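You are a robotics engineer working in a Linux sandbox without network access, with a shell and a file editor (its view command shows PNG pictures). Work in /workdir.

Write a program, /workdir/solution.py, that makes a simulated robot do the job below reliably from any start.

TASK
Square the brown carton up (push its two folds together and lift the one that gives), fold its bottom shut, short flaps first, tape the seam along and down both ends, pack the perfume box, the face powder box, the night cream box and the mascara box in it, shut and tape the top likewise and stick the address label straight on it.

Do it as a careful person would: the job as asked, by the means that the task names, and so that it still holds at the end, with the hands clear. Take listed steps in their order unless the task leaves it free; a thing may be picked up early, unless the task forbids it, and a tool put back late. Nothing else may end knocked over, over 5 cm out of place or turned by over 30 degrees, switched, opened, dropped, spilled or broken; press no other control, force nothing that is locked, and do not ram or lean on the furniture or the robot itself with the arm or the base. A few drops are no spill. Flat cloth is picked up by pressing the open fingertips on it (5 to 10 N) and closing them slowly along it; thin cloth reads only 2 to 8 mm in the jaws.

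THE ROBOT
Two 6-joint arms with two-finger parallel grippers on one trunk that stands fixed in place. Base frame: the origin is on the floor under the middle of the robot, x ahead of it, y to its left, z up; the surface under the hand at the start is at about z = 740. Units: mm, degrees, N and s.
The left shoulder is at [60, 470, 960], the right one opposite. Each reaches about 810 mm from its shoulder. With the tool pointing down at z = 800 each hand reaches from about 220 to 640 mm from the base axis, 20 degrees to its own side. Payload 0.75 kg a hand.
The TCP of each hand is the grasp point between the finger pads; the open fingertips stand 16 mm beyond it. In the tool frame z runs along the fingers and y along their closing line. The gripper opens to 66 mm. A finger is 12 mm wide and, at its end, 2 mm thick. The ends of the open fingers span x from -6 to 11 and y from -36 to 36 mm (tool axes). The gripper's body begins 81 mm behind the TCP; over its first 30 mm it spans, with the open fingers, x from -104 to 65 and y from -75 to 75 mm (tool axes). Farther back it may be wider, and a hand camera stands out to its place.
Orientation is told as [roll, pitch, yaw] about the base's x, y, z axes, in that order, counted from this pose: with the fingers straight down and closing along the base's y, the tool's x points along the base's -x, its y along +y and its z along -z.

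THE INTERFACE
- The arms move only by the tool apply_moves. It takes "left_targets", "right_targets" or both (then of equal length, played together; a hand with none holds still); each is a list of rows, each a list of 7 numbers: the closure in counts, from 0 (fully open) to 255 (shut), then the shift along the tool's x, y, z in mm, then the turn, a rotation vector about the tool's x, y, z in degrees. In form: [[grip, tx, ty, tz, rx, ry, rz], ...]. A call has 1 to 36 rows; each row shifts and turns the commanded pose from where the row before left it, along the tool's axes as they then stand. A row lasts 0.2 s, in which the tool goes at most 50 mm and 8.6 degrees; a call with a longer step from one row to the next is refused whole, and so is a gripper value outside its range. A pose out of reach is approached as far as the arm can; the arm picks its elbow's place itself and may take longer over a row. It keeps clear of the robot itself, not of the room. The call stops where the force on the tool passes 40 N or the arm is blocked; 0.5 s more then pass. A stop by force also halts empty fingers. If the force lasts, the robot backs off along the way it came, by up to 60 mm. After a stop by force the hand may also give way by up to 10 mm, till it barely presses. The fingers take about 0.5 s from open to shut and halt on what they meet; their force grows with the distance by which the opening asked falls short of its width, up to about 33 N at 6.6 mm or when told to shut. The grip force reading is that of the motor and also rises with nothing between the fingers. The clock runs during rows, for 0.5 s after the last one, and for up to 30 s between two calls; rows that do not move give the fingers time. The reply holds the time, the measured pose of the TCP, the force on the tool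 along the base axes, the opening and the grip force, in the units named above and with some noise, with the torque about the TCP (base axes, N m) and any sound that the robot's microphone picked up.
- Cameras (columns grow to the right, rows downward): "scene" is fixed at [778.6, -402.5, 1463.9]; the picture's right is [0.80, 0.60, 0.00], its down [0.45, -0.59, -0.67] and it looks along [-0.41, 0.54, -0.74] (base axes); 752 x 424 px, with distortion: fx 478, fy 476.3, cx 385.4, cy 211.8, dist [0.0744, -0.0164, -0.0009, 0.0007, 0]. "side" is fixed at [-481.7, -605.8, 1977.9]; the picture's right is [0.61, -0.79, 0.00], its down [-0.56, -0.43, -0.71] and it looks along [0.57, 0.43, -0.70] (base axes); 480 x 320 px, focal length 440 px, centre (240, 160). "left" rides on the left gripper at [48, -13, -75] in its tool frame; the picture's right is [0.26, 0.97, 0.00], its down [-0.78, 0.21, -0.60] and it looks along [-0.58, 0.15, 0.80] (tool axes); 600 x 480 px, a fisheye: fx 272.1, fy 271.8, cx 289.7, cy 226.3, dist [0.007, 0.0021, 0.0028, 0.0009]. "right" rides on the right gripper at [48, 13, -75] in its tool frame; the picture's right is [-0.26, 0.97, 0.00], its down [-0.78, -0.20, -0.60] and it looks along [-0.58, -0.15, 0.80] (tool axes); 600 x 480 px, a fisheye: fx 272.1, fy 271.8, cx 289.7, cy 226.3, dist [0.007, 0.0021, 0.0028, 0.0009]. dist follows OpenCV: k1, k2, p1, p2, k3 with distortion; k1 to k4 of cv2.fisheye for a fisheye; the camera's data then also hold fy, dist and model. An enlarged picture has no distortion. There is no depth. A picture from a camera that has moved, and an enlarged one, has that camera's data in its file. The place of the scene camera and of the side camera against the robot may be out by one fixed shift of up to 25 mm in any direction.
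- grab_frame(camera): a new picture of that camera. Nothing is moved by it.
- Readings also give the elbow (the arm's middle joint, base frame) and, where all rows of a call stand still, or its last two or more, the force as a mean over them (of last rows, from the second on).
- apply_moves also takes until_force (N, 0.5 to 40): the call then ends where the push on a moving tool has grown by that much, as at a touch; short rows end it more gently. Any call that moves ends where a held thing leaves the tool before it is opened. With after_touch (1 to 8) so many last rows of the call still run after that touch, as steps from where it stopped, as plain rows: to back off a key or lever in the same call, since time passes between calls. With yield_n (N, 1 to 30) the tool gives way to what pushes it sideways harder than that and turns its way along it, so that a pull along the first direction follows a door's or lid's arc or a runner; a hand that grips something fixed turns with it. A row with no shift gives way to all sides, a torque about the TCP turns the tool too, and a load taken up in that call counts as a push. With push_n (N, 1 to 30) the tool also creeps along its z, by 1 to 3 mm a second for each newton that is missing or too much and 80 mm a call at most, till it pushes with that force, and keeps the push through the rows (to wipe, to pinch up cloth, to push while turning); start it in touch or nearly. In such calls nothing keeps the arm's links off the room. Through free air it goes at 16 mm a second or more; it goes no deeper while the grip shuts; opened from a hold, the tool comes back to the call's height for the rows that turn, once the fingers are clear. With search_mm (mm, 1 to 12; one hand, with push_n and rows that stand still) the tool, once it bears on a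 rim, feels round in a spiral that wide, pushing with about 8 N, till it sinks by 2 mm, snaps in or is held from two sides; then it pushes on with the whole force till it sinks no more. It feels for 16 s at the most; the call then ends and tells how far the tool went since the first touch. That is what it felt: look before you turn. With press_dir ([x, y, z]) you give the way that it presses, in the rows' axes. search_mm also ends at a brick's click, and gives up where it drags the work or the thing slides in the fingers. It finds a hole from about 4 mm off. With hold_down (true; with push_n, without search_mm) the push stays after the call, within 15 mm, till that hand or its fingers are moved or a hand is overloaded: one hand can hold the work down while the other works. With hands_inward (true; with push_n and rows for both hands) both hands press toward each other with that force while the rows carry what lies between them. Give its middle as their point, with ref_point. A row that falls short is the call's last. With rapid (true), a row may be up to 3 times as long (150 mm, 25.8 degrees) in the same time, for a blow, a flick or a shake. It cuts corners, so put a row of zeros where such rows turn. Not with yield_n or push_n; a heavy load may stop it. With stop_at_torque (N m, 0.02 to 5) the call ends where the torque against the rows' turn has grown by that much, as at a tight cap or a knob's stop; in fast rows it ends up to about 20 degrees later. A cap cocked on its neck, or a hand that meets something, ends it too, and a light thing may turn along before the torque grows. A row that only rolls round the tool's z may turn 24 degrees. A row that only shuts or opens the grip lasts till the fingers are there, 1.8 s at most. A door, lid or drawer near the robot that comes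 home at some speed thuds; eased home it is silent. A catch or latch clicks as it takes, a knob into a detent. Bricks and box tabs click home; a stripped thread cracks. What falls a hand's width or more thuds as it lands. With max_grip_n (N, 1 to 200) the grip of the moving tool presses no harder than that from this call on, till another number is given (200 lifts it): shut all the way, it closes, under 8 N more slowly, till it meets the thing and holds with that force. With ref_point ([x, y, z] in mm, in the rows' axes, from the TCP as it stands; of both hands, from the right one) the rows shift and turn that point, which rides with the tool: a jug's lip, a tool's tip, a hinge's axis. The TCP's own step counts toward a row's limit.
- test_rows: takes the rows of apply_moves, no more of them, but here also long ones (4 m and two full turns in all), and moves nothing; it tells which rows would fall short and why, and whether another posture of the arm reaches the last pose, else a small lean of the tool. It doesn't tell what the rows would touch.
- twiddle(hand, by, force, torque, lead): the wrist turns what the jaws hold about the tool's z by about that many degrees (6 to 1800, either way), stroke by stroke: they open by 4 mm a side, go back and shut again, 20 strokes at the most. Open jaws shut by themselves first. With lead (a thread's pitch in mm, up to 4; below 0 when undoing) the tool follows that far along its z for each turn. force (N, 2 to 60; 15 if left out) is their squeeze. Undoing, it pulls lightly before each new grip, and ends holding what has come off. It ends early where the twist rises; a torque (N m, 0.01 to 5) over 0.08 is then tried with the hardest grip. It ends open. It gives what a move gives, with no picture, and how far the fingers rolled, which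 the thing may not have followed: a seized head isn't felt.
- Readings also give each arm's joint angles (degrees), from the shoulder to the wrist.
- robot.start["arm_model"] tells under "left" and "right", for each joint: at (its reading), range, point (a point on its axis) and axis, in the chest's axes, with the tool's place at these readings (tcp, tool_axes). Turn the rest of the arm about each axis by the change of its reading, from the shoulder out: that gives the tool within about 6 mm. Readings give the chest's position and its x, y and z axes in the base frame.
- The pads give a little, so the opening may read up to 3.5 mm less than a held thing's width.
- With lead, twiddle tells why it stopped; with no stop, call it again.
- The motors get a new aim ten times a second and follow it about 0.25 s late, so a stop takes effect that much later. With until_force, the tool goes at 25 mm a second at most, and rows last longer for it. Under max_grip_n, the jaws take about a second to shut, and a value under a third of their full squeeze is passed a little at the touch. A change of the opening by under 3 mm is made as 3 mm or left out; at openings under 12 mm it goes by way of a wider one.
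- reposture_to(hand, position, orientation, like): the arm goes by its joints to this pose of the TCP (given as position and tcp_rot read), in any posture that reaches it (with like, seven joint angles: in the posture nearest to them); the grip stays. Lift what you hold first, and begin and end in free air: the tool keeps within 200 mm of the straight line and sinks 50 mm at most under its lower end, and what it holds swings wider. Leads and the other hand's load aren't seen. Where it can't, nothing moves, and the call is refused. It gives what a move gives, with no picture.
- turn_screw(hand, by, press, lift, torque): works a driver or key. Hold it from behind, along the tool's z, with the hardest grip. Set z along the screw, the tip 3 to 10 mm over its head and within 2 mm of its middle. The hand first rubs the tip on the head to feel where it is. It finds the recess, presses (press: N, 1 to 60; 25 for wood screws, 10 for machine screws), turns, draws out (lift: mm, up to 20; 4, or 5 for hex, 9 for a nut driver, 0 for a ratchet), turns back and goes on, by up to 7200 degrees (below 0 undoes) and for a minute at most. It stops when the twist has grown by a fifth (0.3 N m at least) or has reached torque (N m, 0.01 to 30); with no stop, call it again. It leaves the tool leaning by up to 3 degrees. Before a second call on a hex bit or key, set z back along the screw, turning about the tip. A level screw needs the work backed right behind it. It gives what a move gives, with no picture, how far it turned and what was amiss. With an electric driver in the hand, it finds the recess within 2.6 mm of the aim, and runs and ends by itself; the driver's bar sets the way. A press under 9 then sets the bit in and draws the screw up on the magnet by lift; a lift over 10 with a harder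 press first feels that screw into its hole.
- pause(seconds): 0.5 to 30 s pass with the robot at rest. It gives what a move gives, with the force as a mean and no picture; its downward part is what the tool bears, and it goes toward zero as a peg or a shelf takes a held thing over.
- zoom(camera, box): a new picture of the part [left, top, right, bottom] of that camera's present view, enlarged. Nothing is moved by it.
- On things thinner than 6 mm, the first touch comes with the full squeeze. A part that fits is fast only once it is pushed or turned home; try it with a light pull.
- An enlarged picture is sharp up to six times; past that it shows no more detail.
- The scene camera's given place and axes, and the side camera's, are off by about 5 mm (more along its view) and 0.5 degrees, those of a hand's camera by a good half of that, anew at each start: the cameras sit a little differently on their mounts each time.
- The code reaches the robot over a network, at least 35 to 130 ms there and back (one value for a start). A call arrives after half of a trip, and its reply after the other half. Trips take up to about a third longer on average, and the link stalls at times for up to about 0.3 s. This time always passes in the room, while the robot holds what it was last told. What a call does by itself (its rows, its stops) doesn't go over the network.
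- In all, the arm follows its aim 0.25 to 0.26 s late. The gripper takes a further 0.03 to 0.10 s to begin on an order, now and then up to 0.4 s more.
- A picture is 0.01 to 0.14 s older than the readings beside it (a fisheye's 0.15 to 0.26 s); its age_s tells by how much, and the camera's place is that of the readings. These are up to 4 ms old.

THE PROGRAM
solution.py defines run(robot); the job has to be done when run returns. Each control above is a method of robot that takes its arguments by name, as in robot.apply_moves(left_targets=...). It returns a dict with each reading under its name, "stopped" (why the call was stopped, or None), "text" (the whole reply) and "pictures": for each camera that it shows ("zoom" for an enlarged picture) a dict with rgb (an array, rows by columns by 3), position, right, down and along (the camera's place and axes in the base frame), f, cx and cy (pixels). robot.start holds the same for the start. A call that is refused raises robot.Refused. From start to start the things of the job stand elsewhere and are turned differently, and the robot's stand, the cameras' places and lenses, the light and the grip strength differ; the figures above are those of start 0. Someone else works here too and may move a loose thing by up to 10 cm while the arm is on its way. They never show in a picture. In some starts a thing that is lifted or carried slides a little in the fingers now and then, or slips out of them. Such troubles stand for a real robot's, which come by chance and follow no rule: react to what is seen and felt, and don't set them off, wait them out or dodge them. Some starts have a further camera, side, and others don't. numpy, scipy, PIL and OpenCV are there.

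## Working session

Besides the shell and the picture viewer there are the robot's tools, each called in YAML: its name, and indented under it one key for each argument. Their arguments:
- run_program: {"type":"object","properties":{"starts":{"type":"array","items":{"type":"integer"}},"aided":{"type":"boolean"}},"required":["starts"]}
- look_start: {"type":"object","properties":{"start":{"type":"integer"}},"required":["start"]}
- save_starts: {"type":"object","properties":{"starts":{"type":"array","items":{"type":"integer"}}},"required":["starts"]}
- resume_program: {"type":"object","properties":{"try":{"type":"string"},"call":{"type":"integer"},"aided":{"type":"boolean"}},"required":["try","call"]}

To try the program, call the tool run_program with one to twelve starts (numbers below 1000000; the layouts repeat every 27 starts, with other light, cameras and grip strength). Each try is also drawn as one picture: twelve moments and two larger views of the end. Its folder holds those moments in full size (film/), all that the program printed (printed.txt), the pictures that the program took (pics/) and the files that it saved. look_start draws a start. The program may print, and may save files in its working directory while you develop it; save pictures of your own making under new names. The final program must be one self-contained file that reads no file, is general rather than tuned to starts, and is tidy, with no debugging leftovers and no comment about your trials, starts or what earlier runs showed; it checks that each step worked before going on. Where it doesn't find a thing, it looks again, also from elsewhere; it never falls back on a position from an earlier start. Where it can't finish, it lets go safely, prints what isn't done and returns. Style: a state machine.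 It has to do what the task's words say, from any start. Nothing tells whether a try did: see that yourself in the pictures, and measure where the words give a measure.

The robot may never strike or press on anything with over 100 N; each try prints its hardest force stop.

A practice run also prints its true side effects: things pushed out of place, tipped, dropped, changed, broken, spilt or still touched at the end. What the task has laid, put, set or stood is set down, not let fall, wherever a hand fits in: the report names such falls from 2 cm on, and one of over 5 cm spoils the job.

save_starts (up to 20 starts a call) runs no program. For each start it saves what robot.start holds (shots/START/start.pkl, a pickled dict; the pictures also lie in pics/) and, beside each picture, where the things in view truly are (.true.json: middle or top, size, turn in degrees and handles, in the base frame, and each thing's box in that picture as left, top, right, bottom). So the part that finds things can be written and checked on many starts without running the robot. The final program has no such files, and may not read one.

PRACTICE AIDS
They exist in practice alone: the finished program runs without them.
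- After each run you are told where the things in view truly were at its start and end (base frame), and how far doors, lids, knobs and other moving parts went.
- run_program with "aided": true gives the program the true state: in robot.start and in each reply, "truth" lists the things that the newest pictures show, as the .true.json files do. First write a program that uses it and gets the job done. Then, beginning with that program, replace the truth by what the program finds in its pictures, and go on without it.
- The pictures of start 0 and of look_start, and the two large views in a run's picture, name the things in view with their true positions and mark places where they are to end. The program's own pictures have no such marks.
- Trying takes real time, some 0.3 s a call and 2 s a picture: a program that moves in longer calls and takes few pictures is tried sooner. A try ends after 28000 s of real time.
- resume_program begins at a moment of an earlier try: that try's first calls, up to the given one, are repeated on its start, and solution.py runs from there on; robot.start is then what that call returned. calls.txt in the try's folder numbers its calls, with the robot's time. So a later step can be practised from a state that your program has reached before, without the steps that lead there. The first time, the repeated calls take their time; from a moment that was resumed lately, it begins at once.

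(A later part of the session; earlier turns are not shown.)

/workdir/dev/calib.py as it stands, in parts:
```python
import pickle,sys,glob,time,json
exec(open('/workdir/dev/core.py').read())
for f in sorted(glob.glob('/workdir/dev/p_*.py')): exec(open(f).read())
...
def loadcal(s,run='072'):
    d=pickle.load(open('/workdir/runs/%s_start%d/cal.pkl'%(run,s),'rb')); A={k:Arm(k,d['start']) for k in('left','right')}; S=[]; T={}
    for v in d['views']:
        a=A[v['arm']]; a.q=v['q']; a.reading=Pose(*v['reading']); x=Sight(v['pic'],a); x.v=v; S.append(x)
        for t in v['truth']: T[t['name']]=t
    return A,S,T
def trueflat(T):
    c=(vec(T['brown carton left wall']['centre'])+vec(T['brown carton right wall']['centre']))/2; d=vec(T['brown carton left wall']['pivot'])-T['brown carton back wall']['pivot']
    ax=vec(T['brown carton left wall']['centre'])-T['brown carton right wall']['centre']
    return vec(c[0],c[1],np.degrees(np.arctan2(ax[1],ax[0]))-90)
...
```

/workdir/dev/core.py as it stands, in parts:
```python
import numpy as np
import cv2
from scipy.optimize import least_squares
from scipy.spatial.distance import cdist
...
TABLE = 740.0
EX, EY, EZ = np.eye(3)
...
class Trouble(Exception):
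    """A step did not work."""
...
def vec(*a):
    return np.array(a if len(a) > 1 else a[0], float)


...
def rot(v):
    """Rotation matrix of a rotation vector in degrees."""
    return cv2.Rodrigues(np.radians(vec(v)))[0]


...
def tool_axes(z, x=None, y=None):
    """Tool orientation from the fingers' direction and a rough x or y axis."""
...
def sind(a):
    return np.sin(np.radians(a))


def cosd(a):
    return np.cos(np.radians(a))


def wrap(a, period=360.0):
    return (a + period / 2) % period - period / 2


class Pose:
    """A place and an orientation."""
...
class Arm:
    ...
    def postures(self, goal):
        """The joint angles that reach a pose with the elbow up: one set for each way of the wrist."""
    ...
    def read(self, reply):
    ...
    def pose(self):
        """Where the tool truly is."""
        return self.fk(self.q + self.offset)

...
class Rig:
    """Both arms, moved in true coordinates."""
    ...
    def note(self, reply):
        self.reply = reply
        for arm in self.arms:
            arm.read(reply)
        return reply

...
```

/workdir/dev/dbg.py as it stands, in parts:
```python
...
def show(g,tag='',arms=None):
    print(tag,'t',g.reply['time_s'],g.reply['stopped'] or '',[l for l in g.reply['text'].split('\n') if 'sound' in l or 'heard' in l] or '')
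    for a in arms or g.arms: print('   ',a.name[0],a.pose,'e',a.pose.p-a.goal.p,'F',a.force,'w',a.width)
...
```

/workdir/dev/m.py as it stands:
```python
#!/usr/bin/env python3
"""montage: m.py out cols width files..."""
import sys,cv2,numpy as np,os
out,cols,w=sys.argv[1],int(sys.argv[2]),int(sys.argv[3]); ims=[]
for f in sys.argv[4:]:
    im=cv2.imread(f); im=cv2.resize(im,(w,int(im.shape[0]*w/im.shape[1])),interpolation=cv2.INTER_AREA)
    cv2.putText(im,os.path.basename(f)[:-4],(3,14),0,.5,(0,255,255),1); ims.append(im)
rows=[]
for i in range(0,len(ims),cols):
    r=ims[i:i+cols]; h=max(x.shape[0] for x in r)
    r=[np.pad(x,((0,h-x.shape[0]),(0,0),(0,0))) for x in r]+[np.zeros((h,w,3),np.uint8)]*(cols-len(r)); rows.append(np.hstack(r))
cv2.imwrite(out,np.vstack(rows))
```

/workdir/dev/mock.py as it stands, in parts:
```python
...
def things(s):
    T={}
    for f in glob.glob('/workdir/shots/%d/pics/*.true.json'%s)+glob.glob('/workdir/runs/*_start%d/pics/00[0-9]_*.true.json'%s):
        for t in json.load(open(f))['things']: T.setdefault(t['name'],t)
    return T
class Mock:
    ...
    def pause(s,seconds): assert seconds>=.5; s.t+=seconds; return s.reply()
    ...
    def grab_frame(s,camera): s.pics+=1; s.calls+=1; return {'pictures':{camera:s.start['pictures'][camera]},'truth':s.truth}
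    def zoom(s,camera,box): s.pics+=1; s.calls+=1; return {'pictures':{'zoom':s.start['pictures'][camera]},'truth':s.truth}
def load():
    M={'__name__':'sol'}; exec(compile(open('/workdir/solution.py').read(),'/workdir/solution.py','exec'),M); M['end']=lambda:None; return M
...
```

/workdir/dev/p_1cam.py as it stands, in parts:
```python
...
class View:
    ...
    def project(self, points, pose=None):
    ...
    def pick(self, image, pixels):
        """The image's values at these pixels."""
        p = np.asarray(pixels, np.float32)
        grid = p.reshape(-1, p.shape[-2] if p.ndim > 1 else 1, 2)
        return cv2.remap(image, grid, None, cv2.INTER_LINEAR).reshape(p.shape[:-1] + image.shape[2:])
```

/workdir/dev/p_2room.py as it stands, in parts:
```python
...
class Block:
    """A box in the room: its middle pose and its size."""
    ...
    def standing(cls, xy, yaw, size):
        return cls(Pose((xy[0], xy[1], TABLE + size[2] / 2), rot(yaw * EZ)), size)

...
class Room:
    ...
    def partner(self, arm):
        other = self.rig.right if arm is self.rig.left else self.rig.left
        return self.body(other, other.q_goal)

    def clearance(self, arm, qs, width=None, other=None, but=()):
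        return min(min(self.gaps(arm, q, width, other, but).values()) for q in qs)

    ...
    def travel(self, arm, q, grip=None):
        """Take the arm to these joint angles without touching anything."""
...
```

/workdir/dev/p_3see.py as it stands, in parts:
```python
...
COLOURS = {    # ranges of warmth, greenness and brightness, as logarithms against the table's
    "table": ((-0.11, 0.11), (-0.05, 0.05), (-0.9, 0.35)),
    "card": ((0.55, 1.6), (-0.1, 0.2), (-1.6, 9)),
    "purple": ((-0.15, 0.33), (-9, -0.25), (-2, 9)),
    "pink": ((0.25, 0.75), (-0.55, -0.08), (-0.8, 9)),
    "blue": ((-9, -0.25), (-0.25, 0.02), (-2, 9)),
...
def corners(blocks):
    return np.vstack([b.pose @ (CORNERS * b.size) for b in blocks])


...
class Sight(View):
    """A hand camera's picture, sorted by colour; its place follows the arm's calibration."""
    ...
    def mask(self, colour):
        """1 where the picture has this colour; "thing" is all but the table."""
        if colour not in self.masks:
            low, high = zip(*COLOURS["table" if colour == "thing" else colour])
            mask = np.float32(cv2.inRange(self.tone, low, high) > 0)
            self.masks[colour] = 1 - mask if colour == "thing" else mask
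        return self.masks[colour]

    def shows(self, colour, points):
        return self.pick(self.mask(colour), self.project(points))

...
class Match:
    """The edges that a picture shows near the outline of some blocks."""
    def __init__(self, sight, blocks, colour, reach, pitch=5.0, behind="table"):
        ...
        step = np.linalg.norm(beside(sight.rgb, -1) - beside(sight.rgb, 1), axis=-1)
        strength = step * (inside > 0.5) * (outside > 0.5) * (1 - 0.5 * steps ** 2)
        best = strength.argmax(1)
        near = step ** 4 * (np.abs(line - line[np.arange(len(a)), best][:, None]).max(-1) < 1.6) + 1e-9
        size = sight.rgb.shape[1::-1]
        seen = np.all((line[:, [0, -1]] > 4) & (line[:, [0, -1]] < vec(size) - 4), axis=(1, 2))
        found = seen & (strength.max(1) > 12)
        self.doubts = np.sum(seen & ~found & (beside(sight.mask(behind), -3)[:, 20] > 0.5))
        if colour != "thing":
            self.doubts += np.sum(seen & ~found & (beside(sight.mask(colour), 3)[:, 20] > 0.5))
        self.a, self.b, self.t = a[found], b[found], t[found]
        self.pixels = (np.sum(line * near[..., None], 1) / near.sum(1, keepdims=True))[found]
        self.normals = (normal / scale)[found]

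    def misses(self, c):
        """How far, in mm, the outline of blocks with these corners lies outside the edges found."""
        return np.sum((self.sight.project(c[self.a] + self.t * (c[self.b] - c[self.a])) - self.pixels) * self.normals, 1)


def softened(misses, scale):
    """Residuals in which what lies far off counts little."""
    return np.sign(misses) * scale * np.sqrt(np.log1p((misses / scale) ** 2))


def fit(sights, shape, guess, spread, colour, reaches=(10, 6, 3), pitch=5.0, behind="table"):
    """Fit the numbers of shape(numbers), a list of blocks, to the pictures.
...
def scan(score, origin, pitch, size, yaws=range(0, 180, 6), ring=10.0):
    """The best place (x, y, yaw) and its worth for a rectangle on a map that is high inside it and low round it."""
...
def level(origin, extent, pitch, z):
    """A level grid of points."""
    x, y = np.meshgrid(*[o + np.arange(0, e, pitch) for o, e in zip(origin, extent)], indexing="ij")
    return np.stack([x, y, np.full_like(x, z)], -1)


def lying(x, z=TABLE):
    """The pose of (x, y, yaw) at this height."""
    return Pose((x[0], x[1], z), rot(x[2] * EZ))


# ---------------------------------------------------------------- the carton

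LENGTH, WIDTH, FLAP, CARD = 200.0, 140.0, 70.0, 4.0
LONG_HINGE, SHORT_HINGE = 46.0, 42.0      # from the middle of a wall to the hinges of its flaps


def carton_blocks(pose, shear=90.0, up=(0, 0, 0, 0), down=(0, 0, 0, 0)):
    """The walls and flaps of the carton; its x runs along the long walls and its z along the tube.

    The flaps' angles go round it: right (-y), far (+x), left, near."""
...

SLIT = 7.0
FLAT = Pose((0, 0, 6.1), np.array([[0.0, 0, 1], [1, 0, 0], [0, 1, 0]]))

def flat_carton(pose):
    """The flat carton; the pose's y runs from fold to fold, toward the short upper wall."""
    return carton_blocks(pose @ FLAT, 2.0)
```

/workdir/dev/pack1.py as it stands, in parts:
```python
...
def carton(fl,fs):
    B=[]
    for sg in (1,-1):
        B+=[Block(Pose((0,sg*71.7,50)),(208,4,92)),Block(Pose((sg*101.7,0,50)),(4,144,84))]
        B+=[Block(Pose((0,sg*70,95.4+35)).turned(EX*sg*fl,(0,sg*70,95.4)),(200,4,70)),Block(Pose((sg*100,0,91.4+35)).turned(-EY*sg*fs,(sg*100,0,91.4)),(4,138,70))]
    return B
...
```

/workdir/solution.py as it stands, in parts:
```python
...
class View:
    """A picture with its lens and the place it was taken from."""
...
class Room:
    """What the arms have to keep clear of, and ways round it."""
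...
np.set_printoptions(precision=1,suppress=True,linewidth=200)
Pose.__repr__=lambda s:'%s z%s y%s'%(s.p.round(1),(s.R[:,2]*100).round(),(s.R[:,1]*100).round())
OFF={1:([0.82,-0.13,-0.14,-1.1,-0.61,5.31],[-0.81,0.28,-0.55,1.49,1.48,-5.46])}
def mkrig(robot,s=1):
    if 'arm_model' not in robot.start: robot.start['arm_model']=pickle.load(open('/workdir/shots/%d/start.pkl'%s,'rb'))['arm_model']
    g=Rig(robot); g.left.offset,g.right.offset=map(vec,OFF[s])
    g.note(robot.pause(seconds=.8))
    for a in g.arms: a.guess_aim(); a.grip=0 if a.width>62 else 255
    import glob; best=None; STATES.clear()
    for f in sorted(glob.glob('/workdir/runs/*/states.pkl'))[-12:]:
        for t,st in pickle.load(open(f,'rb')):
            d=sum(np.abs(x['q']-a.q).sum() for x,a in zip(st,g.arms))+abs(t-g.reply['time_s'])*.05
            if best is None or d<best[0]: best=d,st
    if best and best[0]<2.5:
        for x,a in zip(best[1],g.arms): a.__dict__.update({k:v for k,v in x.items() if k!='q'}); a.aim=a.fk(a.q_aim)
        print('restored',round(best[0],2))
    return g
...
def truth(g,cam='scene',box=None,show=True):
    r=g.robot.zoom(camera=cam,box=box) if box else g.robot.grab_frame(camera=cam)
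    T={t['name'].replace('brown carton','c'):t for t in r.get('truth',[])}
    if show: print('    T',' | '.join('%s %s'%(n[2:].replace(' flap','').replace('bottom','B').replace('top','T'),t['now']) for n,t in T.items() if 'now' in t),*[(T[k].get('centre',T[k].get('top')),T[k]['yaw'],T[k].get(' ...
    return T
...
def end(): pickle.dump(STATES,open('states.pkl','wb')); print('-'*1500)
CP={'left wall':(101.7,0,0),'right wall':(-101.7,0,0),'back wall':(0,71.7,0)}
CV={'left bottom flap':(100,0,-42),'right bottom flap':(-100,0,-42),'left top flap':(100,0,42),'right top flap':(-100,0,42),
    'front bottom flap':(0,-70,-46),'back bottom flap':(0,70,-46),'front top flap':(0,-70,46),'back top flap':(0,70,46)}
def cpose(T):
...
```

View /workdir/v/a.png

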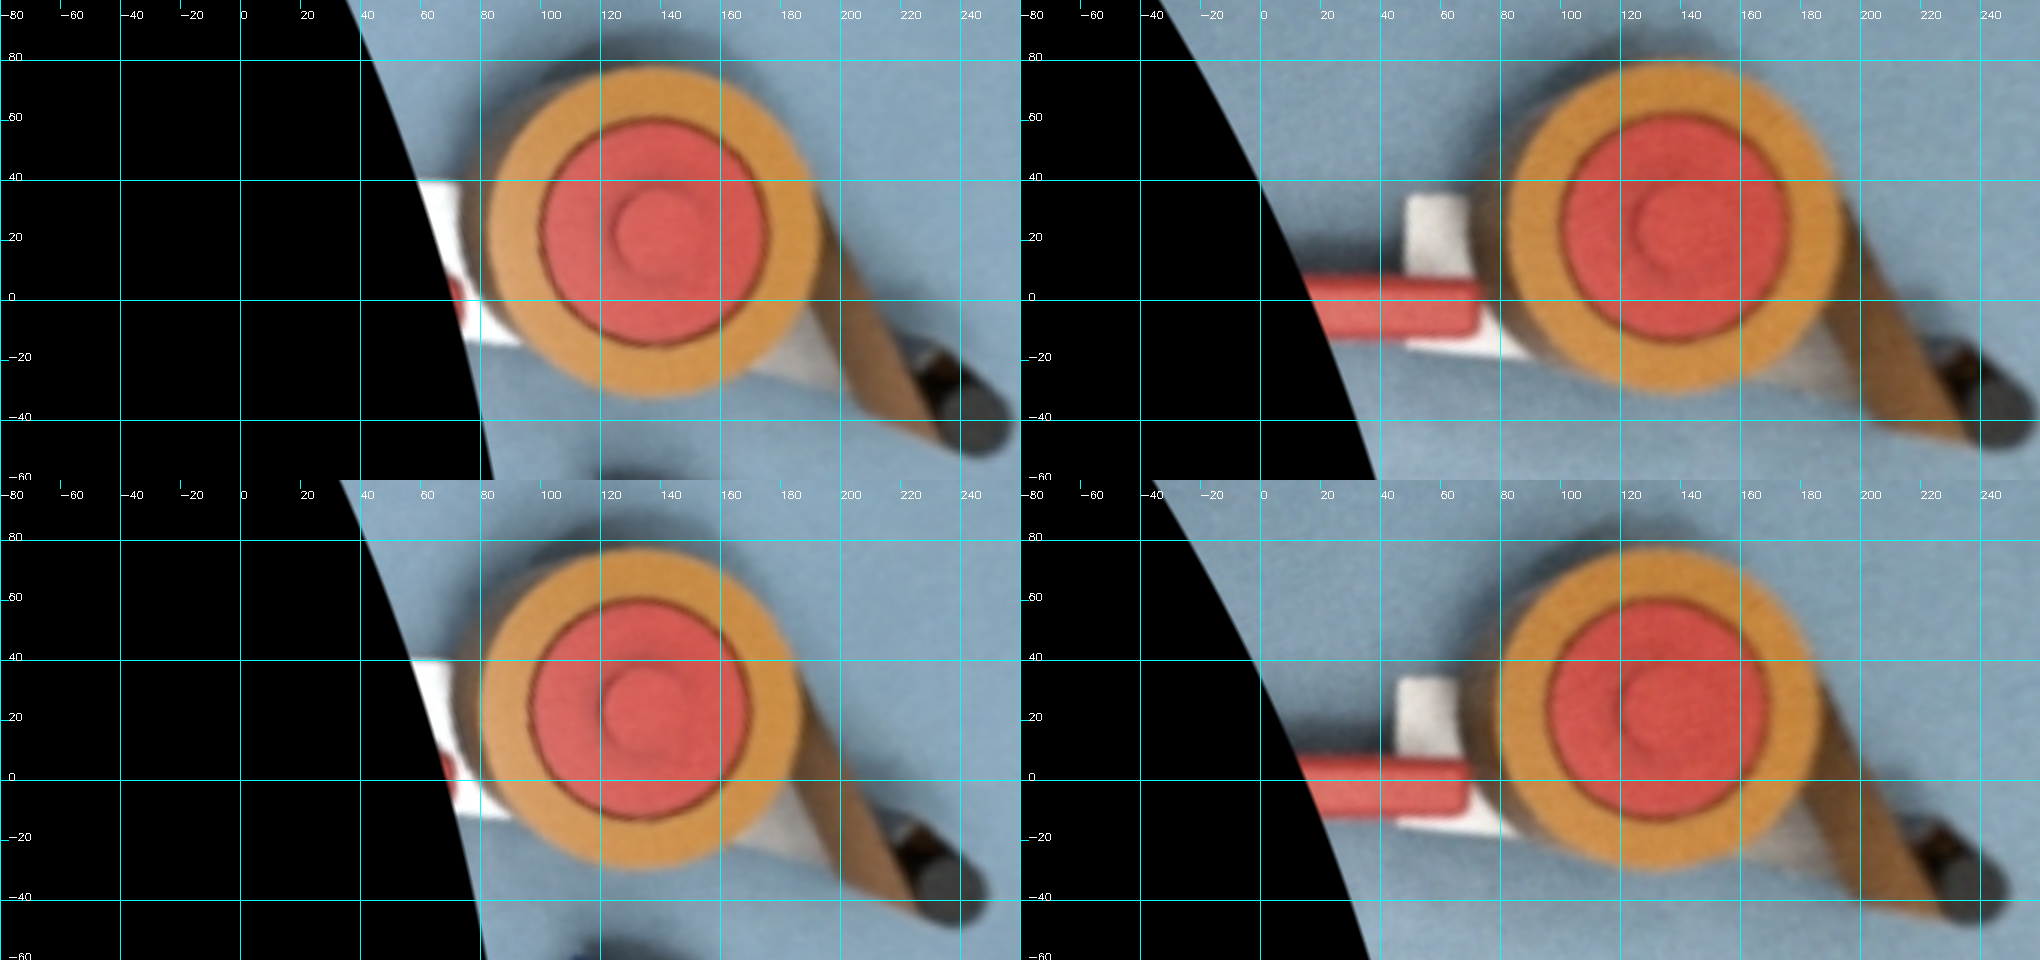

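```bash
cd /workdir && python3 - <<'E'
import re
s=open('dev/p_3see.py').read()
s=s.replace('''        """1 where the picture has this colour; "thing" is all but the table."""
        if colour not in self.masks:
            low, high = zip(*COLOURS["table" if colour == "thing" else colour])
            mask = np.float32(cv2.inRange(self.tone, low, high) > 0)
            self.masks[colour] = 1 - mask if colour == "thing" else mask
        return self.masks[colour]''','''        """1 where the picture has this colour; "not table" is all but the table."""
        if colour.startswith("not "):
            return 1 - self.mask(colour[4:])
        if colour not in self.masks:
            self.masks[colour] = np.float32(cv2.inRange(self.tone, *zip(*COLOURS[colour])) > 0)
        return self.masks[colour]''')
s=s.replace('''if colour != "thing":''','''if not colour.startswith("not "):''')
s=s.replace('''"table": ((-0.11, 0.11)''','''"table": ((-0.1, 0.1)''')
s=s.replace('''LENGTH, WIDTH, FLAP, CARD = 200.0, 140.0, 70.0, 4.0''','''LENGTH, WIDTH, FLAP, CARD, SLIT = 200.0, 140.0, 70.0, 4.0, 6.0''').replace('SLIT = 7.0\n','')
s=s.replace('''def lying(x, z=TABLE):
    """The pose of (x, y, yaw) at this height."""
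    return Pose((x[0], x[1], z), rot(x[2] * EZ))
''','''def lying(x, z=TABLE):
    """The pose of (x, y, yaw) at this height."""
    return Pose((x[0], x[1], z), rot(x[2] * EZ))


def place_of(pose):
    """The (x, y, yaw) of a level pose."""
    return vec(*pose.p[:2], np.degrees(np.arctan2(pose.R[1, 0], pose.R[0, 0])))


def solid(sights, points, views=1):
    """1 at the points through which fewer than so many pictures show the table."""
    return np.float32(sum(s.shows("table", points) > 0.9 for s in sights) < views)
''')
open('dev/p_3see.py','w').write(s)
E
cat > dev/p_4scout.py <<'E'


# ---------------------------------------------------------------- finding things

BOXES = {"perfume box": ("purple", vec(80, 46, 34)), "night cream box": ("blue", vec(50, 50, 36)),
         "face powder box": ("pink", vec(54, 54, 24)), "mascara box": ("grey", vec(85, 24, 22))}
AREA = vec(200, -560), vec(640, 1280)      # the part of the table that is mapped: corner and extent
PARK = vec(0, -20, 100, 0, 80, 0)
SURVEY = [(30, 60, 150), (30, 120, 120), (45, 90, -30), (45, 120, -30), (15, 150, -90),      # tilt, azimuth, roll
          (30, 150, -150), (30, -150, 180), (45, 180, 30)]
MISFIT = vec(1, 0.7, 0.8, 2, 1.2, 4, 2, 2, 2, 0.25, 0.25, 0.25)      # usual size of joint offsets and camera skew


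def find_flat(sight):
    """The flat carton in a single picture: (x, y, yaw), the edges found and the share of them that agrees."""
    points = level(*AREA, 6.0, TABLE + 8)
    guess, _ = scan(sight.shows("card", points) - sight.shows("table", points), AREA[0], 6.0, (230, 340), ring=25)

    def shape(x):
        return flat_carton(lying(x, TABLE + x[3]) @ Pose(R=rot((x[4], x[5], 0))))

    x, share, _ = fit([sight], shape, np.r_[guess, 0, 0, 0], (20, 20, 8, 15, 4, 4), "card", (20, 12, 6, 3))
    return x[:3], Match(sight, shape(x), "card", 3), share


def turn_to_slit(sights, place):
    """Of the two ways round of the flat carton, the one whose dark slits the pictures show."""
    line = vec([(x, 30, 8) for x in (-105, -90, -75, -60, 60, 75, 90, 105)])
    across = line[:, None] + np.arange(-5, 6)[:, None] * EY

    def darkness(yaw):
        shades = [s.pick(s.tone, s.project(lying((*place[:2], yaw)) @ across))[..., 2] for s in sights]
        return np.median([np.ptp(shade, axis=1) for shade in shades])

    return vec(*place[:2], wrap(max((place[2], place[2] + 180), key=darkness)))


def calibrate(arms, sights):
    """Find the arms' joint offsets and camera skews from pictures of the flat carton.

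    Returns the carton's place and, for each picture, the share of its outline that agrees."""
    places, matches, _ = zip(*[find_flat(s) for s in sights])
    yaws = vec(places)[:, 2]
    middle = min(yaws, key=lambda yaw: np.abs(wrap(yaws - yaw, 180)).sum())
    place = vec(*np.median(places, 0)[:2], middle)
    same_way = np.abs(wrap(yaws - middle)) < 90

    def settle(p):
        for arm, misfit in zip(arms, p[3:].reshape(2, 12) * MISFIT):
            arm.offset, arm.skew = np.split(misfit, 2)
        for s in sights:
            s.place()
        return [corners(flat_carton(lying(place + p[:3] + (0, 0, turn)))) for turn in (180, 0)]

    def residuals(p, scale):
        ways = settle(p)
        return np.concatenate([softened(m.misses(ways[int(way)]), scale) / 2.5 for m, way in zip(matches, same_way)] + [p[3:]])

    p = np.zeros(27)
    for scale in (3.0, 1.5, 1.0):
        p = least_squares(residuals, p, args=(scale,), max_nfev=15).x
        settle(p)
        place, p[:3] = turn_to_slit(sights, place + p[:3]), 0
        shape, same_way = flat_carton(lying(place)), np.ones(len(sights), bool)
        matches = [Match(s, shape, "card", 3) for s in sights]
    return place, vec([np.sum(np.abs(m.misses(corners(shape))) < 1.5) / (len(m.a) + m.doubts + 10) for m in matches])


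class Clutter:
    """All else on the table: what no picture could see through."""

    PITCH, LOW = 8.0, 112.0

    def __init__(self, sights, known):
        floor = level(*AREA, self.PITCH, TABLE)
        bare = solid(sights, floor, 2) == 0
        middle = bare[:, np.abs(floor[0, :, 1]) < 400]
        first = int(np.percentile(middle.argmax(0), 25))
        self.edge = floor[first, 0, 0]
        taken = ~bare
        taken[:first + 2] = False
        for block in known:
            taken &= block.distance(floor * (1, 1, 0) + (0, 0, block.pose.p[2])) > 14
        height = np.zeros(taken.shape)
        for z in np.arange(8, self.LOW + 1, 8):
            taken &= solid(sights, floor + z * EZ, 2) > 0
            taken = cv2.morphologyEx(np.uint8(taken), cv2.MORPH_OPEN, np.ones((2, 1 + (z < 20)), np.uint8)) > 0
            height[taken] = z + 4
        for i in range(1, len(height)):      # what is taller, like the poster, leans back
            height[i, taken[i]] = np.maximum(height[i - 1] + 2.4 * self.PITCH, 80)[taken[i]]
        self.height = height
        filled = height[..., None] > np.arange(0, 400, self.PITCH)
        self.field = np.float32(distance_transform_edt(~filled) - distance_transform_edt(filled) - 0.5 + filled) * self.PITCH

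    def distance(self, points):
        cells = (points - (*AREA[0], TABLE)) / self.PITCH
        beyond = np.linalg.norm(cells - np.clip(cells, 0, vec(self.field.shape) - 1), axis=-1)
        return map_coordinates(self.field, np.moveaxis(cells, -1, 0), order=1, mode="nearest") + beyond * self.PITCH


def box_block(name, place):
    return Block.standing(place, place[2], BOXES[name][1])


def fit_box(name, sights, guess, reaches=(8, 5, 3)):
    return fit(sights, lambda x: [box_block(name, x)], guess, (10, 10, 15), "not table", reaches, 4.0)


def find_box(name, sights, others, area=AREA):
    """Search the pictures for a box; returns its place and the share of its outline that agrees."""
    colour, size = BOXES[name]
    points = level(*area, 3.0, TABLE + size[2] / 2)
    votes = np.mean([s.shows(colour, points) for s in sights], 0)
    body = solid(sights, points) * (1 - solid(sights, points + (size[2] / 2 + 32) * EZ))
    for block in others:
        body *= block.distance(points * (1, 1, 0) + (0, 0, block.pose.p[2])) > 4
    score, best = body * (0.3 + np.minimum(2 * votes, 1)), (None, 0.0)
    for _ in range(3):
        guess, _ = scan(np.float32(score), area[0], 3.0, size[:2])
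        place, share, _ = fit_box(name, sights, guess)
        inside = box_block(name, place).distance(points) < 0
        if votes[inside].sum() > 0.1 * inside.sum() and share > best[1]:
            best = place, share
        if best[1] > 0.75:
            break
        score[box_block(name, guess).distance(points) < 5] = 0
    return best


class Scout:
    """Takes the hand cameras to where they see."""

    def __init__(self, rig, room):
        self.rig, self.room = rig, room

    def shot(self, arm):
        self.rig.note(self.rig.robot.pause(seconds=0.5))
        return Sight(self.rig.robot.grab_frame(camera=arm.name)["pictures"][arm.name], arm)

    @staticmethod
    def looking(arm, target, distance, tilt, azimuth, roll):
        """The tool pose whose camera looks at the target past the fingertips; angles count toward the arm's own side."""
        away = rot(arm.side * azimuth * EZ) @ vec(sind(tilt), 0, cosd(tilt))
        back = rot(arm.side * roll * EZ) @ ((arm.points[1] - target) * (1, 1, 0))
        return Pose(target + distance * away, tool_axes(-away, x=back) @ rot(16 * EY)) @ Pose((-48, 13 * arm.side, 75))

    def look(self, arm, target, distance, tilt, azimuth, roll=0):
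        """A picture of the target from about there, as a list; it is empty if the arm cannot get there."""
        other = self.room.partner(arm)
        for lean, swing, spin in sorted(product((0, 12, -12, 24), (0, 20, -20, 45, -45), (0, 30, -30, 70, -70)),
                                        key=lambda change: np.abs(change) @ (2, 1.5, 1)):
            for q in arm.postures(self.looking(arm, vec(target), distance, tilt + lean, azimuth + swing, roll + spin)):
                if 20 < q[4] < 120 and q[1] < 56 and np.abs(q[[3, 5]]).max() < 165 and self.room.clearance(arm, [q], 66, other) > 25:
                    self.room.travel(arm, q, 0)
                    return [self.shot(arm)]
        return []

    def park(self, *arms):
        for arm in arms:
            self.room.travel(arm, PARK)

    def survey(self):
        """Pictures from all round the flat carton, and of the table to both sides."""
        self.park(*self.rig.arms)
        round_carton, beside, middle = [], [], None
        for arm in self.rig.arms:
            for x, y in ((400, 340), (570, 340)):
                beside += self.look(arm, (x, y * arm.side, TABLE), 340, 20, 150)
            for x, y in ((440, 60), (520, 0), (400, 200)) if middle is None else ():
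                found = [find_flat(s) for s in self.look(arm, (x, y * arm.side, TABLE), 340, 25, 110)]
                if found and found[0][2] > 0.6:
                    middle = vec(*found[0][0][:2], TABLE)
                    break
            if middle is None:
                raise Trouble("the flat carton is not to be seen")
            for view in SURVEY:
                round_carton += self.look(arm, middle, 285, *view)
            self.park(arm)
        return round_carton, beside
E
python3 - <<'E'
s=open('/workdir/dev/core.py').read()
s=s.replace('''import numpy as np
import cv2
from scipy.optimize''','''from itertools import product

import cv2
import numpy as np
from scipy.ndimage import distance_transform_edt, map_coordinates
from scipy.optimize''')
open('/workdir/dev/core.py','w').write(s)
E
cat > /tmp/t1.py <<'E'
exec(open('/workdir/dev/calib.py').read())
ims=[]
for st in (1,4,26):
    A,S,T=loadcal(st); S=S[:2]+S[2::2]; t0=time.time()
    place,sh=calibrate(list(A.values()),S[2:]); print(st,place,trueflat(T),sh,round(time.time()-t0,1))
    for s in S: s.place()
    known=flat_carton(lying(place)); t0=time.time()
    for n in BOXES:
        x,share=find_box(n,S,known); t=T.get(n); print('  ',n,x,round(share,2),t and (t['centre'],t['yaw']))
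        if x is not None: known.append(box_block(n,x))
    t1=time.time(); c=Clutter(S,known); print('  edge',c.edge,round(t1-t0,1),round(time.time()-t1,1))
    ims.append(cv2.resize(cv2.applyColorMap(np.uint8(np.clip(c.height*1.5,0,255)),cv2.COLORMAP_JET)[::-1,::-1],None,fx=4,fy=4,interpolation=0))
cv2.imwrite('v/a.png',np.vstack(ims))
E
python3 /tmp/t1.py
```

```text
1 [394.28  35.05  -0.69] [395.  35.   0.] [0.91 0.96 0.93 0.94 0.94 0.94 0.87 0.94 0.94 0.93 0.94 0.93 0.94 0.94 0.92] 4.5
   perfume box [324.97 280.6  102.91] 0.91 ([323.0, 280.0, 757.0], 13.0)
   night cream box [475.4  290.11 -17.21] 0.92 ([473.0, 291.0, 758.0], 164.0)
   face powder box [ 454.01 -316.38   79.87] 0.87 ([459.0, -317.0, 752.0], -10.0)
   mascara box [ 355.39 -224.19   84.75] 0.81 ([359.0, -225.0, 751.0], 175.0)
  edge 216.0 1.8 0.2
4 [345.43  46.37   2.03] [342.5   48.5    1.99] [0.93 0.94 0.94 0.94 0.94 0.91 0.9  0.96 0.89 0.94 0.94 0.94 0.93 0.95 0.85] 4.1
   perfume box [359.2  288.09 113.88] 0.98 ([358.0, 291.0, 757.0], -156.0)
   night cream box [560.63 188.15  14.22] 0.9 ([558.0, 190.0, 758.0], 104.0)
   face powder box [ 519.86 -294.54   23.95] 0.85 ([517.0, -293.0, 752.0], -156.0)
   mascara box [205.92 256.72  89.66] 0.86 ([417.0, -221.0, 751.0], -9.0)
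  edge 224.0 1.6 0.2
26 [456.32  -2.87   6.4 ] [460.5    0.5    6.59] [0.92 0.87 0.89 0.92 0.93 0.92 0.91 0.93 0.9  0.91 0.93 0.91 0.87 0.9  0.89] 4.0
   perfume box [457.06 258.77  -6.07] 0.97 ([461.0, 263.0, 757.0], -96.0)
   night cream box [600.03 251.42  76.1 ] 0.94 ([604.0, 256.0, 758.0], 77.0)
   face powder box [ 492.45 -232.98   21.61] 0.92 ([498.0, -229.0, 752.0], 112.0)
   mascara box [ 524.78 -330.01  135.41] 0.93 ([531.0, -327.0, 751.0], 47.0)
  edge 360.0 1.6 0.2
```

View /workdir/v/a.png

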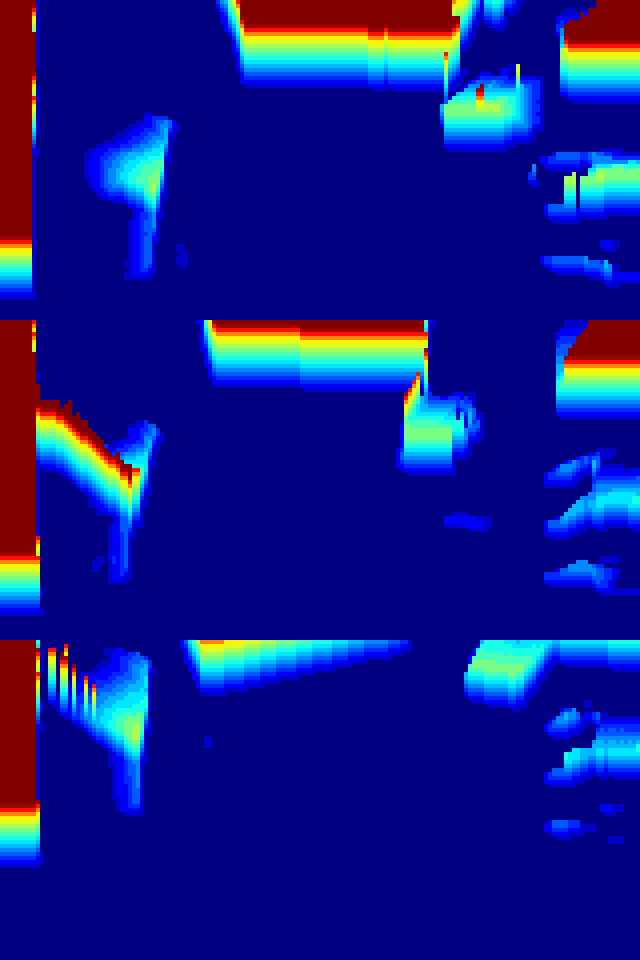

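```bash
cd /workdir && python3 - <<'E'
import sys; sys.path.insert(0,'dev')
from mock import things
for s in range(27):
    T=things(s); t=T.get('red tape gun'); print(s,t and (t.get('handles'),t['yaw']),end=' | ')
E
ls shots/18/pics; python3 dev/m.py v/a.png 3 560 shots/18/pics/*scene.png shots/20/pics/*scene.png shots/22/pics/*scene.png shots/23/pics/*scene.png shots/12/pics/*scene.png shots/1/pics/*scene.png
```

```text
0 None | 1 None | 2 None | 3 ([[399.0, 466.0, 769.0]], 3.0) | 4 None | 5 None | 6 ([[416.0, 457.0, 769.0]], 6.0) | 7 None | 8 None | 9 ([[470.0, 489.0, 769.0]], 1.0) | 10 None | 11 None | 12 ([[330.0, 393.0, 769.0]], 0.0) | 13 ([[394.0, 489.0, 769.0]], 1.0) | 14 None | 15 None | 16 None | 17 ([[430.0, 393.0, 769.0]], 0.0) | 18 None | 19 None | 20 None | 21 None | 22 ([[354.0, 520.0, 769.0]], 5.0) | 23 None | 24 None | 25 None | 26 None | 000_left.json
000_left.png
000_left.true.json
000_right.json
000_right.png
000_right.true.json
000_scene.json
000_scene.png
000_scene.true.json
000_side.json
000_side.png
000_side.true.json
```

View /workdir/v/a.png

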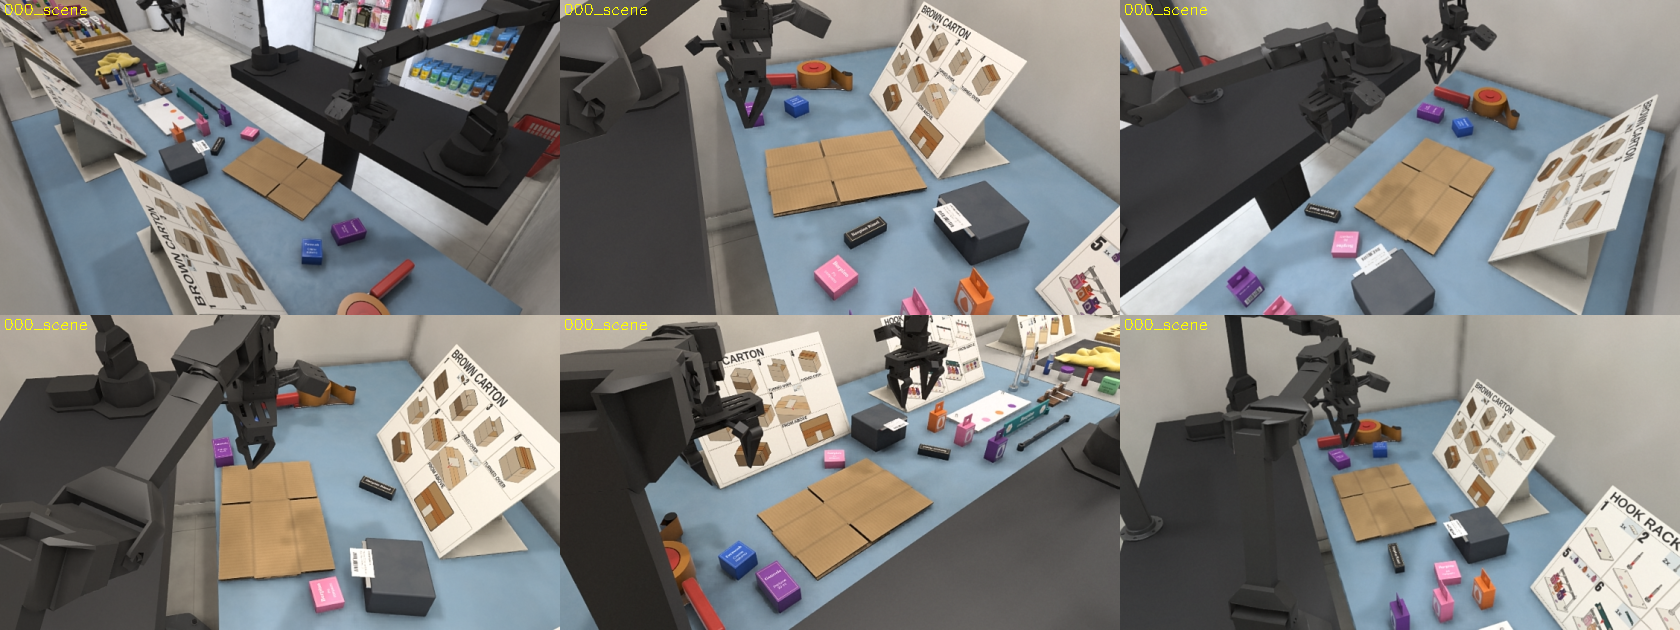

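```bash
cd /workdir && head -5 runs/072_start1/calls.txt; ls runs/072_start1/pics | head -12; head -4 runs/070_start1/calls.txt; tail -2 runs/070_start1/calls.txt; cat runs/072_start1/pics/$(ls runs/072_start1/pics | grep left.json | sed -n 2p) | tr -d ' \n'; echo; df -h /workdir | tail -1; du -sh runs; cat dev/zs.sh dev/m.py
```

```text
1 0.1 s grab_frame
2 3.4 s apply_moves
3 4.5 s pause
4 4.6 s grab_frame
5 8.4 s apply_moves
000_left.json
000_left.png
000_right.json
000_right.png
000_scene.json
000_scene.png
000_side.json
000_side.png
001_scene.json
001_scene.png
004_left.json
004_left.png
1 1.4 s pause
2 3.8 s apply_moves
3 5.4 s apply_moves
4 7.2 s apply_moves
358 528.2 s zoom
359 528.3 s zoom
{"position":[306.2,454.7,1178.8],"right":[-0.2364,0.9677,-0.087],"down":[0.5282,0.2032,0.8245],"along":[0.8155,0.1489,-0.5592],"f":272.1,"cx":289.7,"cy":226.3,"fy":271.8,"dist":[0.007,0.0021,0.0028,0.0009],"model":"fisheye","age_s":0.227}
/dev/vda        252G  2.4G   79G   3% /
809M	runs
#!/bin/bash
# zs.sh [cols width]: print the newest run and make a montage of its close zooms and hand pictures
cd /workdir; d=$(ls -dt runs/*/ | head -1); echo $d; grep -v '^-----' $d/printed.txt | cut -c1-${W:-200}
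python3 - <<P
import json,glob,os
fs=[f[:-4]+'png' for f in sorted(glob.glob('$d/pics/*.json')) if 'true' not in f and '/000_' not in f and (json.load(open(f))['f']>900 or 'zoom' not in f)]
if fs: os.system('dev/m.py v/a.png ${1:-3} ${2:-520} '+' '.join(fs[-12:]))
P
tail -1 $d/calls.txt
#!/usr/bin/env python3
"""montage: m.py out cols width files..."""
import sys,cv2,numpy as np,os
out,cols,w=sys.argv[1],int(sys.argv[2]),int(sys.argv[3]); ims=[]
for f in sys.argv[4:]:
    im=cv2.imread(f); im=cv2.resize(im,(w,int(im.shape[0]*w/im.shape[1])),interpolation=cv2.INTER_AREA)
    cv2.putText(im,os.path.basename(f)[:-4],(3,14),0,.5,(0,255,255),1); ims.append(im)
rows=[]
for i in range(0,len(ims),cols):
    r=ims[i:i+cols]; h=max(x.shape[0] for x in r)
    r=[np.pad(x,((0,h-x.shape[0]),(0,0),(0,0))) for x in r]+[np.zeros((h,w,3),np.uint8)]*(cols-len(r)); rows.append(np.hstack(r))
cv2.imwrite(out,np.vstack(rows))
```

```bash
cd /workdir && python3 - <<'E'
s=open('dev/p_4scout.py').read()
s=s.replace('''class Clutter:
    """All else on the table: what no picture could see through."""

    PITCH, LOW = 8.0, 112.0

    def __init__(self, sights, known):
        floor = level(*AREA, self.PITCH, TABLE)
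        bare = solid(sights, floor, 2) == 0
        middle = bare[:, np.abs(floor[0, :, 1]) < 400]
        first = int(np.percentile(middle.argmax(0), 25))
        self.edge = floor[first, 0, 0]
        taken = ~bare
        taken[:first + 2] = False
        for block in known:''','''def table_ends(sights):
    """The x of the table's near edge and the y of its left end."""
    floor = level(*AREA, 4.0, TABLE)
    bare = solid(sights, floor, 2) == 0
    near = np.percentile(bare[:, np.abs(floor[0, :, 1]) < 400].argmax(0), 25)
    left = np.percentile(bare[int(near) + 5:int(near) + 80, ::-1].argmax(1), 15)
    return AREA[0][0] + 4 * near, floor[0, -1, 1] - 4 * left


class Clutter:
    """All else on the table: what no picture could see through."""

    PITCH, LOW = 8.0, 112.0

    def __init__(self, sights, known, edge, end):
        floor = level(*AREA, self.PITCH, TABLE)
        taken = (solid(sights, floor, 2) > 0) & (floor[..., 0] > edge + 12) & (floor[..., 1] < end - 12)
        for block in known:''')
s=s.replace('def find_box(name, sights, others, area=AREA):','def find_box(name, sights, others, area):')
open('dev/p_4scout.py','w').write(s)
E
cat > dev/p_6job.py <<'E'


# ---------------------------------------------------------------- the job

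class Job:
    """The state machine: each state does one step, checks it and names the next state."""

    def __init__(self, robot):
        self.rig = Rig(robot)
        self.left, self.right = self.rig.arms
        self.room = Room(self.rig)
        self.scout = Scout(self.rig, self.room)
        self.state = "survey"

    def survey(self):
        blocks = self.room.blocks
        blocks["things"] = Block(Pose((700, 0, TABLE)), (1000, 3000, 200))
        blocks["poster"] = Block(Pose((880, 0, 900)), (400, 3000, 400))
        round_carton, beside = self.scout.survey()
        self.flat, shares = calibrate(self.rig.arms, round_carton)
        print("flat", self.flat, shares)  # DEV
        for arm in self.rig.arms:
            arm.q_goal = arm.q + arm.offset
            if sum(s.arm is arm and share > 0.6 for s, share in zip(round_carton, shares)) < 6:
                raise Trouble("the pictures of the flat carton do not agree")
        sights = round_carton + beside
        for s in sights:
            s.place()
        self.edge, self.end = table_ends(sights)
        area = vec(self.edge + 8, -480), vec(520, self.end + 470)
        known = flat_carton(lying(self.flat))
        self.boxes = {}
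        for name in BOXES:
            place, share = find_box(name, sights, known, area)
            print(name, place, share)  # DEV
            if share < 0.5:
                raise Trouble("the %s is not to be seen" % name)
            self.boxes[name] = place
            known.append(box_block(name, place))
        del blocks["things"], blocks["poster"]
        blocks["clutter"] = Clutter(sights, known, self.edge, self.end)
        blocks["wall"] = Block(Pose((500, self.end + 140, 1000)), (2000, 200, 1000))
        return "clear"
E
cat > dev/harness.py <<'E'


# ---- dev only
import pickle, time, os, glob, io, traceback
np.set_printoptions(precision=1,suppress=True,linewidth=220)
Pose.__repr__=lambda s:'%s z%s y%s'%(s.p.round(1),(s.R[:,2]*100).round(),(s.R[:,1]*100).round())
class Dev:
    """wraps the robot: counts calls, keeps pictures and truth"""
    def __init__(s,robot): s.r=robot; s.start=robot.start; s.Refused=robot.Refused; s.n=0; s.T={}; s.shots=[]; s.heard=[]; s.t=0; s.said=[]
    def __getattr__(s,k):
        f=getattr(s.r,k)
        def call(**a):
            s.n+=1; r=f(**a); s.t=r.get('time_s',s.t)
            if r.get('pictures') and r.get('truth'): s.last={t['name'].replace('brown carton','c'):t for t in r['truth']}; s.T.update(s.last)
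            s.heard+=[l.replace('heard: ','') for l in r.get('text','').split('\n') if l.startswith('heard')]
            if r.get('stopped'): print('   [%d stop: %s]'%(s.n,str(r['stopped'])[:70]))
            return r
        return call
class Saver(pickle.Pickler):
    def persistent_id(s,o):
        if isinstance(o,type) and globals().get(o.__name__) is o: return o.__name__
        if isinstance(o,Dev): return 'DEV'
class Loader(pickle.Unpickler):
    def persistent_load(s,k): return globals()[k]
_sight=Sight.__init__
def sight(self,picture,arm):
    _sight(self,picture,arm)
    if 'DEV' in globals(): DEV.shots.append(dict(n=DEV.n,state=JOB.state,arm=arm.name,q=arm.q.copy(),reading=(arm.reading.p,arm.reading.R),offset=arm.offset.copy(),skew=arm.skew.copy(),width=arm.width,tone=arm.table_tone,
        meta={k:v for k,v in picture.items() if k!='rgb'},png=cv2.imencode('.png',picture['rgb'])[1],truth=getattr(DEV,'last',{})))
Sight.__init__=sight
def heard():
    h=DEV.heard[:]; DEV.heard.clear(); return h
def TT(cams=('scene','side')):
    T={}
    for c in cams:
        try: DEV.last={}; DEV.grab_frame(camera=c); T.update(DEV.last)
        except DEV.Refused: pass
    return T
def szoom(P,half=50,cam='scene'):
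    u,v=JOB.views[cam].project(vec(P)); w,h=(752,424) if cam=='scene' else (480,320); u=np.clip(u,half*1.3,w-half*1.3); v=np.clip(v,half,h-half)
    DEV.last={}; DEV.zoom(camera=cam,box=[int(u-half*1.3),int(v-half),int(u+half*1.3),int(v+half)]); return DEV.last
CP={'left wall':(101.7,0,0),'right wall':(-101.7,0,0),'back wall':(0,71.7,0)}
CV={'left bottom flap':(100,0,-42),'right bottom flap':(-100,0,-42),'left top flap':(100,0,42),'right top flap':(-100,0,42),
    'front bottom flap':(0,-70,-46),'back bottom flap':(0,70,-46),'front top flap':(0,-70,46),'back top flap':(0,70,46)}
def cpose(T):
    A=[];B=[]
    for k,p in CP.items():
        if 'c '+k in T: A.append(p);B.append(T['c '+k]['centre'])
    for k,p in CV.items():
        if 'c '+k in T: A.append(p);B.append(T['c '+k]['pivot'])
    if 'c' in T: A.append((0,-71.7,0));B.append(T['c']['centre'])
    if len(A)<3: return Pose()
    A=vec(A);B=vec(B); R=Rotation.align_vectors(B-B.mean(0),A-A.mean(0))[0].as_matrix()
    return Pose(B.mean(0)-R@A.mean(0),R)
def flaps(T): return ' '.join('%s=%d'%(''.join(w[0] for w in n.split()[1:3]),round(float(str(t['now']).split()[0]))) for n,t in sorted(T.items()) if 'now' in t and n.startswith('c '))
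def tell(tag='',T=None):
    T=TT() if T is None else T; c=cpose(T); print('  T',tag,c.p.round(),'hd %.1f up %.2f'%(wrap(place_of(c)[2],180),c.R[2,2]),flaps(T),*heard())
    return T
def snapshot(job):
    b=io.BytesIO(); Saver(b).dump(job); pickle.dump((DEV.n,DEV.t,job.state,np.r_[job.left.q,job.right.q],job.start_id),open('snap_%03d.key'%DEV.n,'wb')); open('snap_%03d.job'%DEV.n,'wb').write(b.getvalue())
def restore(robot):
    q=np.r_[robot.start['left_joint angles'],robot.start['right_joint angles']][[0,1,3,4,5,6,7,8,10,11,12,13]] if 'left_joint angles' in robot.start else None
    best=None
    for f in sorted(glob.glob('/workdir/runs/*/snap_*.key'))[::-1]:
        n,t,state,qq,sid=pickle.load(open(f,'rb')); d=abs(t-robot.start['time_s'])*.3+np.abs(q-qq).sum()
        if best is None or d<best[0]-.01: best=d,f,n,t
    print('restored',best); DEV.n,DEV.t=best[2:]
    return Loader(open(best[1][:-3]+'job','rb')).load()
END=None; FIRST=None
def before(job): pass
def run(robot):
    global DEV,JOB
    DEV=Dev(robot)
    if robot.start['time_s']>1: JOB=restore(robot); JOB.rig.note(robot.start)
    else:
        JOB=Job(DEV); JOB.start_id=0; JOB.views={k:View(v) for k,v in robot.start['pictures'].items()}
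        for v in JOB.views.values(): v.rgb=None
    if FIRST: JOB.state=FIRST
    try:
        before(JOB)
        while JOB.state!=END and JOB.state!='done':
            t0=time.process_time(); print('== %s (call %d, %.0f s)'%(JOB.state,DEV.n,DEV.t))
            if hasattr(JOB,'advance'): JOB.advance()
            else: JOB.state=getattr(JOB,JOB.state)()
            JOB.rig.note(DEV.pause(seconds=.5)); snapshot(JOB)
            if time.process_time()-t0>15: print('   cpu',round(time.process_time()-t0))
        print('== end at %s (call %d, %.0f s)'%(JOB.state,DEV.n,DEV.t))
    except Exception: print(traceback.format_exc()[-900:],'call',DEV.n)
    pickle.dump(dict(shots=DEV.shots,start={k:v for k,v in robot.start.items() if k!='pictures'},offs=[(a.offset,a.skew) for a in JOB.rig.arms]),open('shots.pkl','wb')); print('-'*1500)
E
cat > dev/mk.sh <<'E'
#!/bin/bash
# mk.sh < experiment : builds solution.py from the parts, the harness and stdin
cd /workdir; cat dev/core.py $(ls dev/p_*.py 2>/dev/null) dev/harness.py - > solution.py; python3 -m py_compile solution.py
E
cat > dev/pr.sh <<'E'
#!/bin/bash
# pr.sh [n]: print what the newest n runs printed
cd /workdir; for d in $(ls -dt runs/*/ | head -${1:-1} | tac); do echo "### $d"; grep -v '^-----' $d/printed.txt | cut -c1-${W:-220}; done
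E
chmod +x dev/pr.sh; echo "END='clear'" | dev/mk.sh
cat > /tmp/t2.py <<'E'
import sys,os; sys.path.insert(0,'/workdir/dev'); import mock; os.makedirs('/tmp/mock',exist_ok=True); os.chdir('/tmp/mock')
import time
for n,c in ((6,(500,60)),(22,(480,100)),(4,(345,46)),(24,(430,-40))):
    M=mock.load(); r=mock.Mock(M,n); t0=time.time()
    M['find_flat']=lambda s:(M['vec'](*c,0),None,1)
    def cal(*a): print(len(a[1]),[s.q.round().tolist() for s in a[1][:8]] if n==6 else '',r.t,r.calls,time.time()-t0); raise KeyError
    M['calibrate']=cal; M['traceback'].format_exc
    M['run'](r)
E
python3 /tmp/t2.py | grep -v '^---' | grep -v '^ \|^Trace' | cut -c1-420
```

```text
== survey (call 0, 0 s)
16 [[19.0, 40.0, 68.0, 44.0, 71.0, 120.0], [25.0, 17.0, 108.0, 57.0, 40.0, 54.0], [21.0, 38.0, 71.0, 33.0, 70.0, -59.0], [35.0, 14.0, 107.0, 15.0, 29.0, -52.0], [54.0, 38.0, 60.0, -23.0, 73.0, -71.0], [58.0, 15.0, 114.0, -66.0, 26.0, -76.0], [66.0, 36.0, 75.0, -40.0, 61.0, -146.0], [62.0, 29.0, 84.0, -33.0, 61.0, 61.0]] 116.5 74 1.7239551544189453
KeyError
== survey (call 0, 0 s)
16  114.7 73 1.6400833129882812
KeyError
== survey (call 0, 0 s)
16  112.5 73 1.6359426975250244
KeyError
== survey (call 0, 0 s)
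16  114.50000000000004 74 1.701481580734253
KeyError
```

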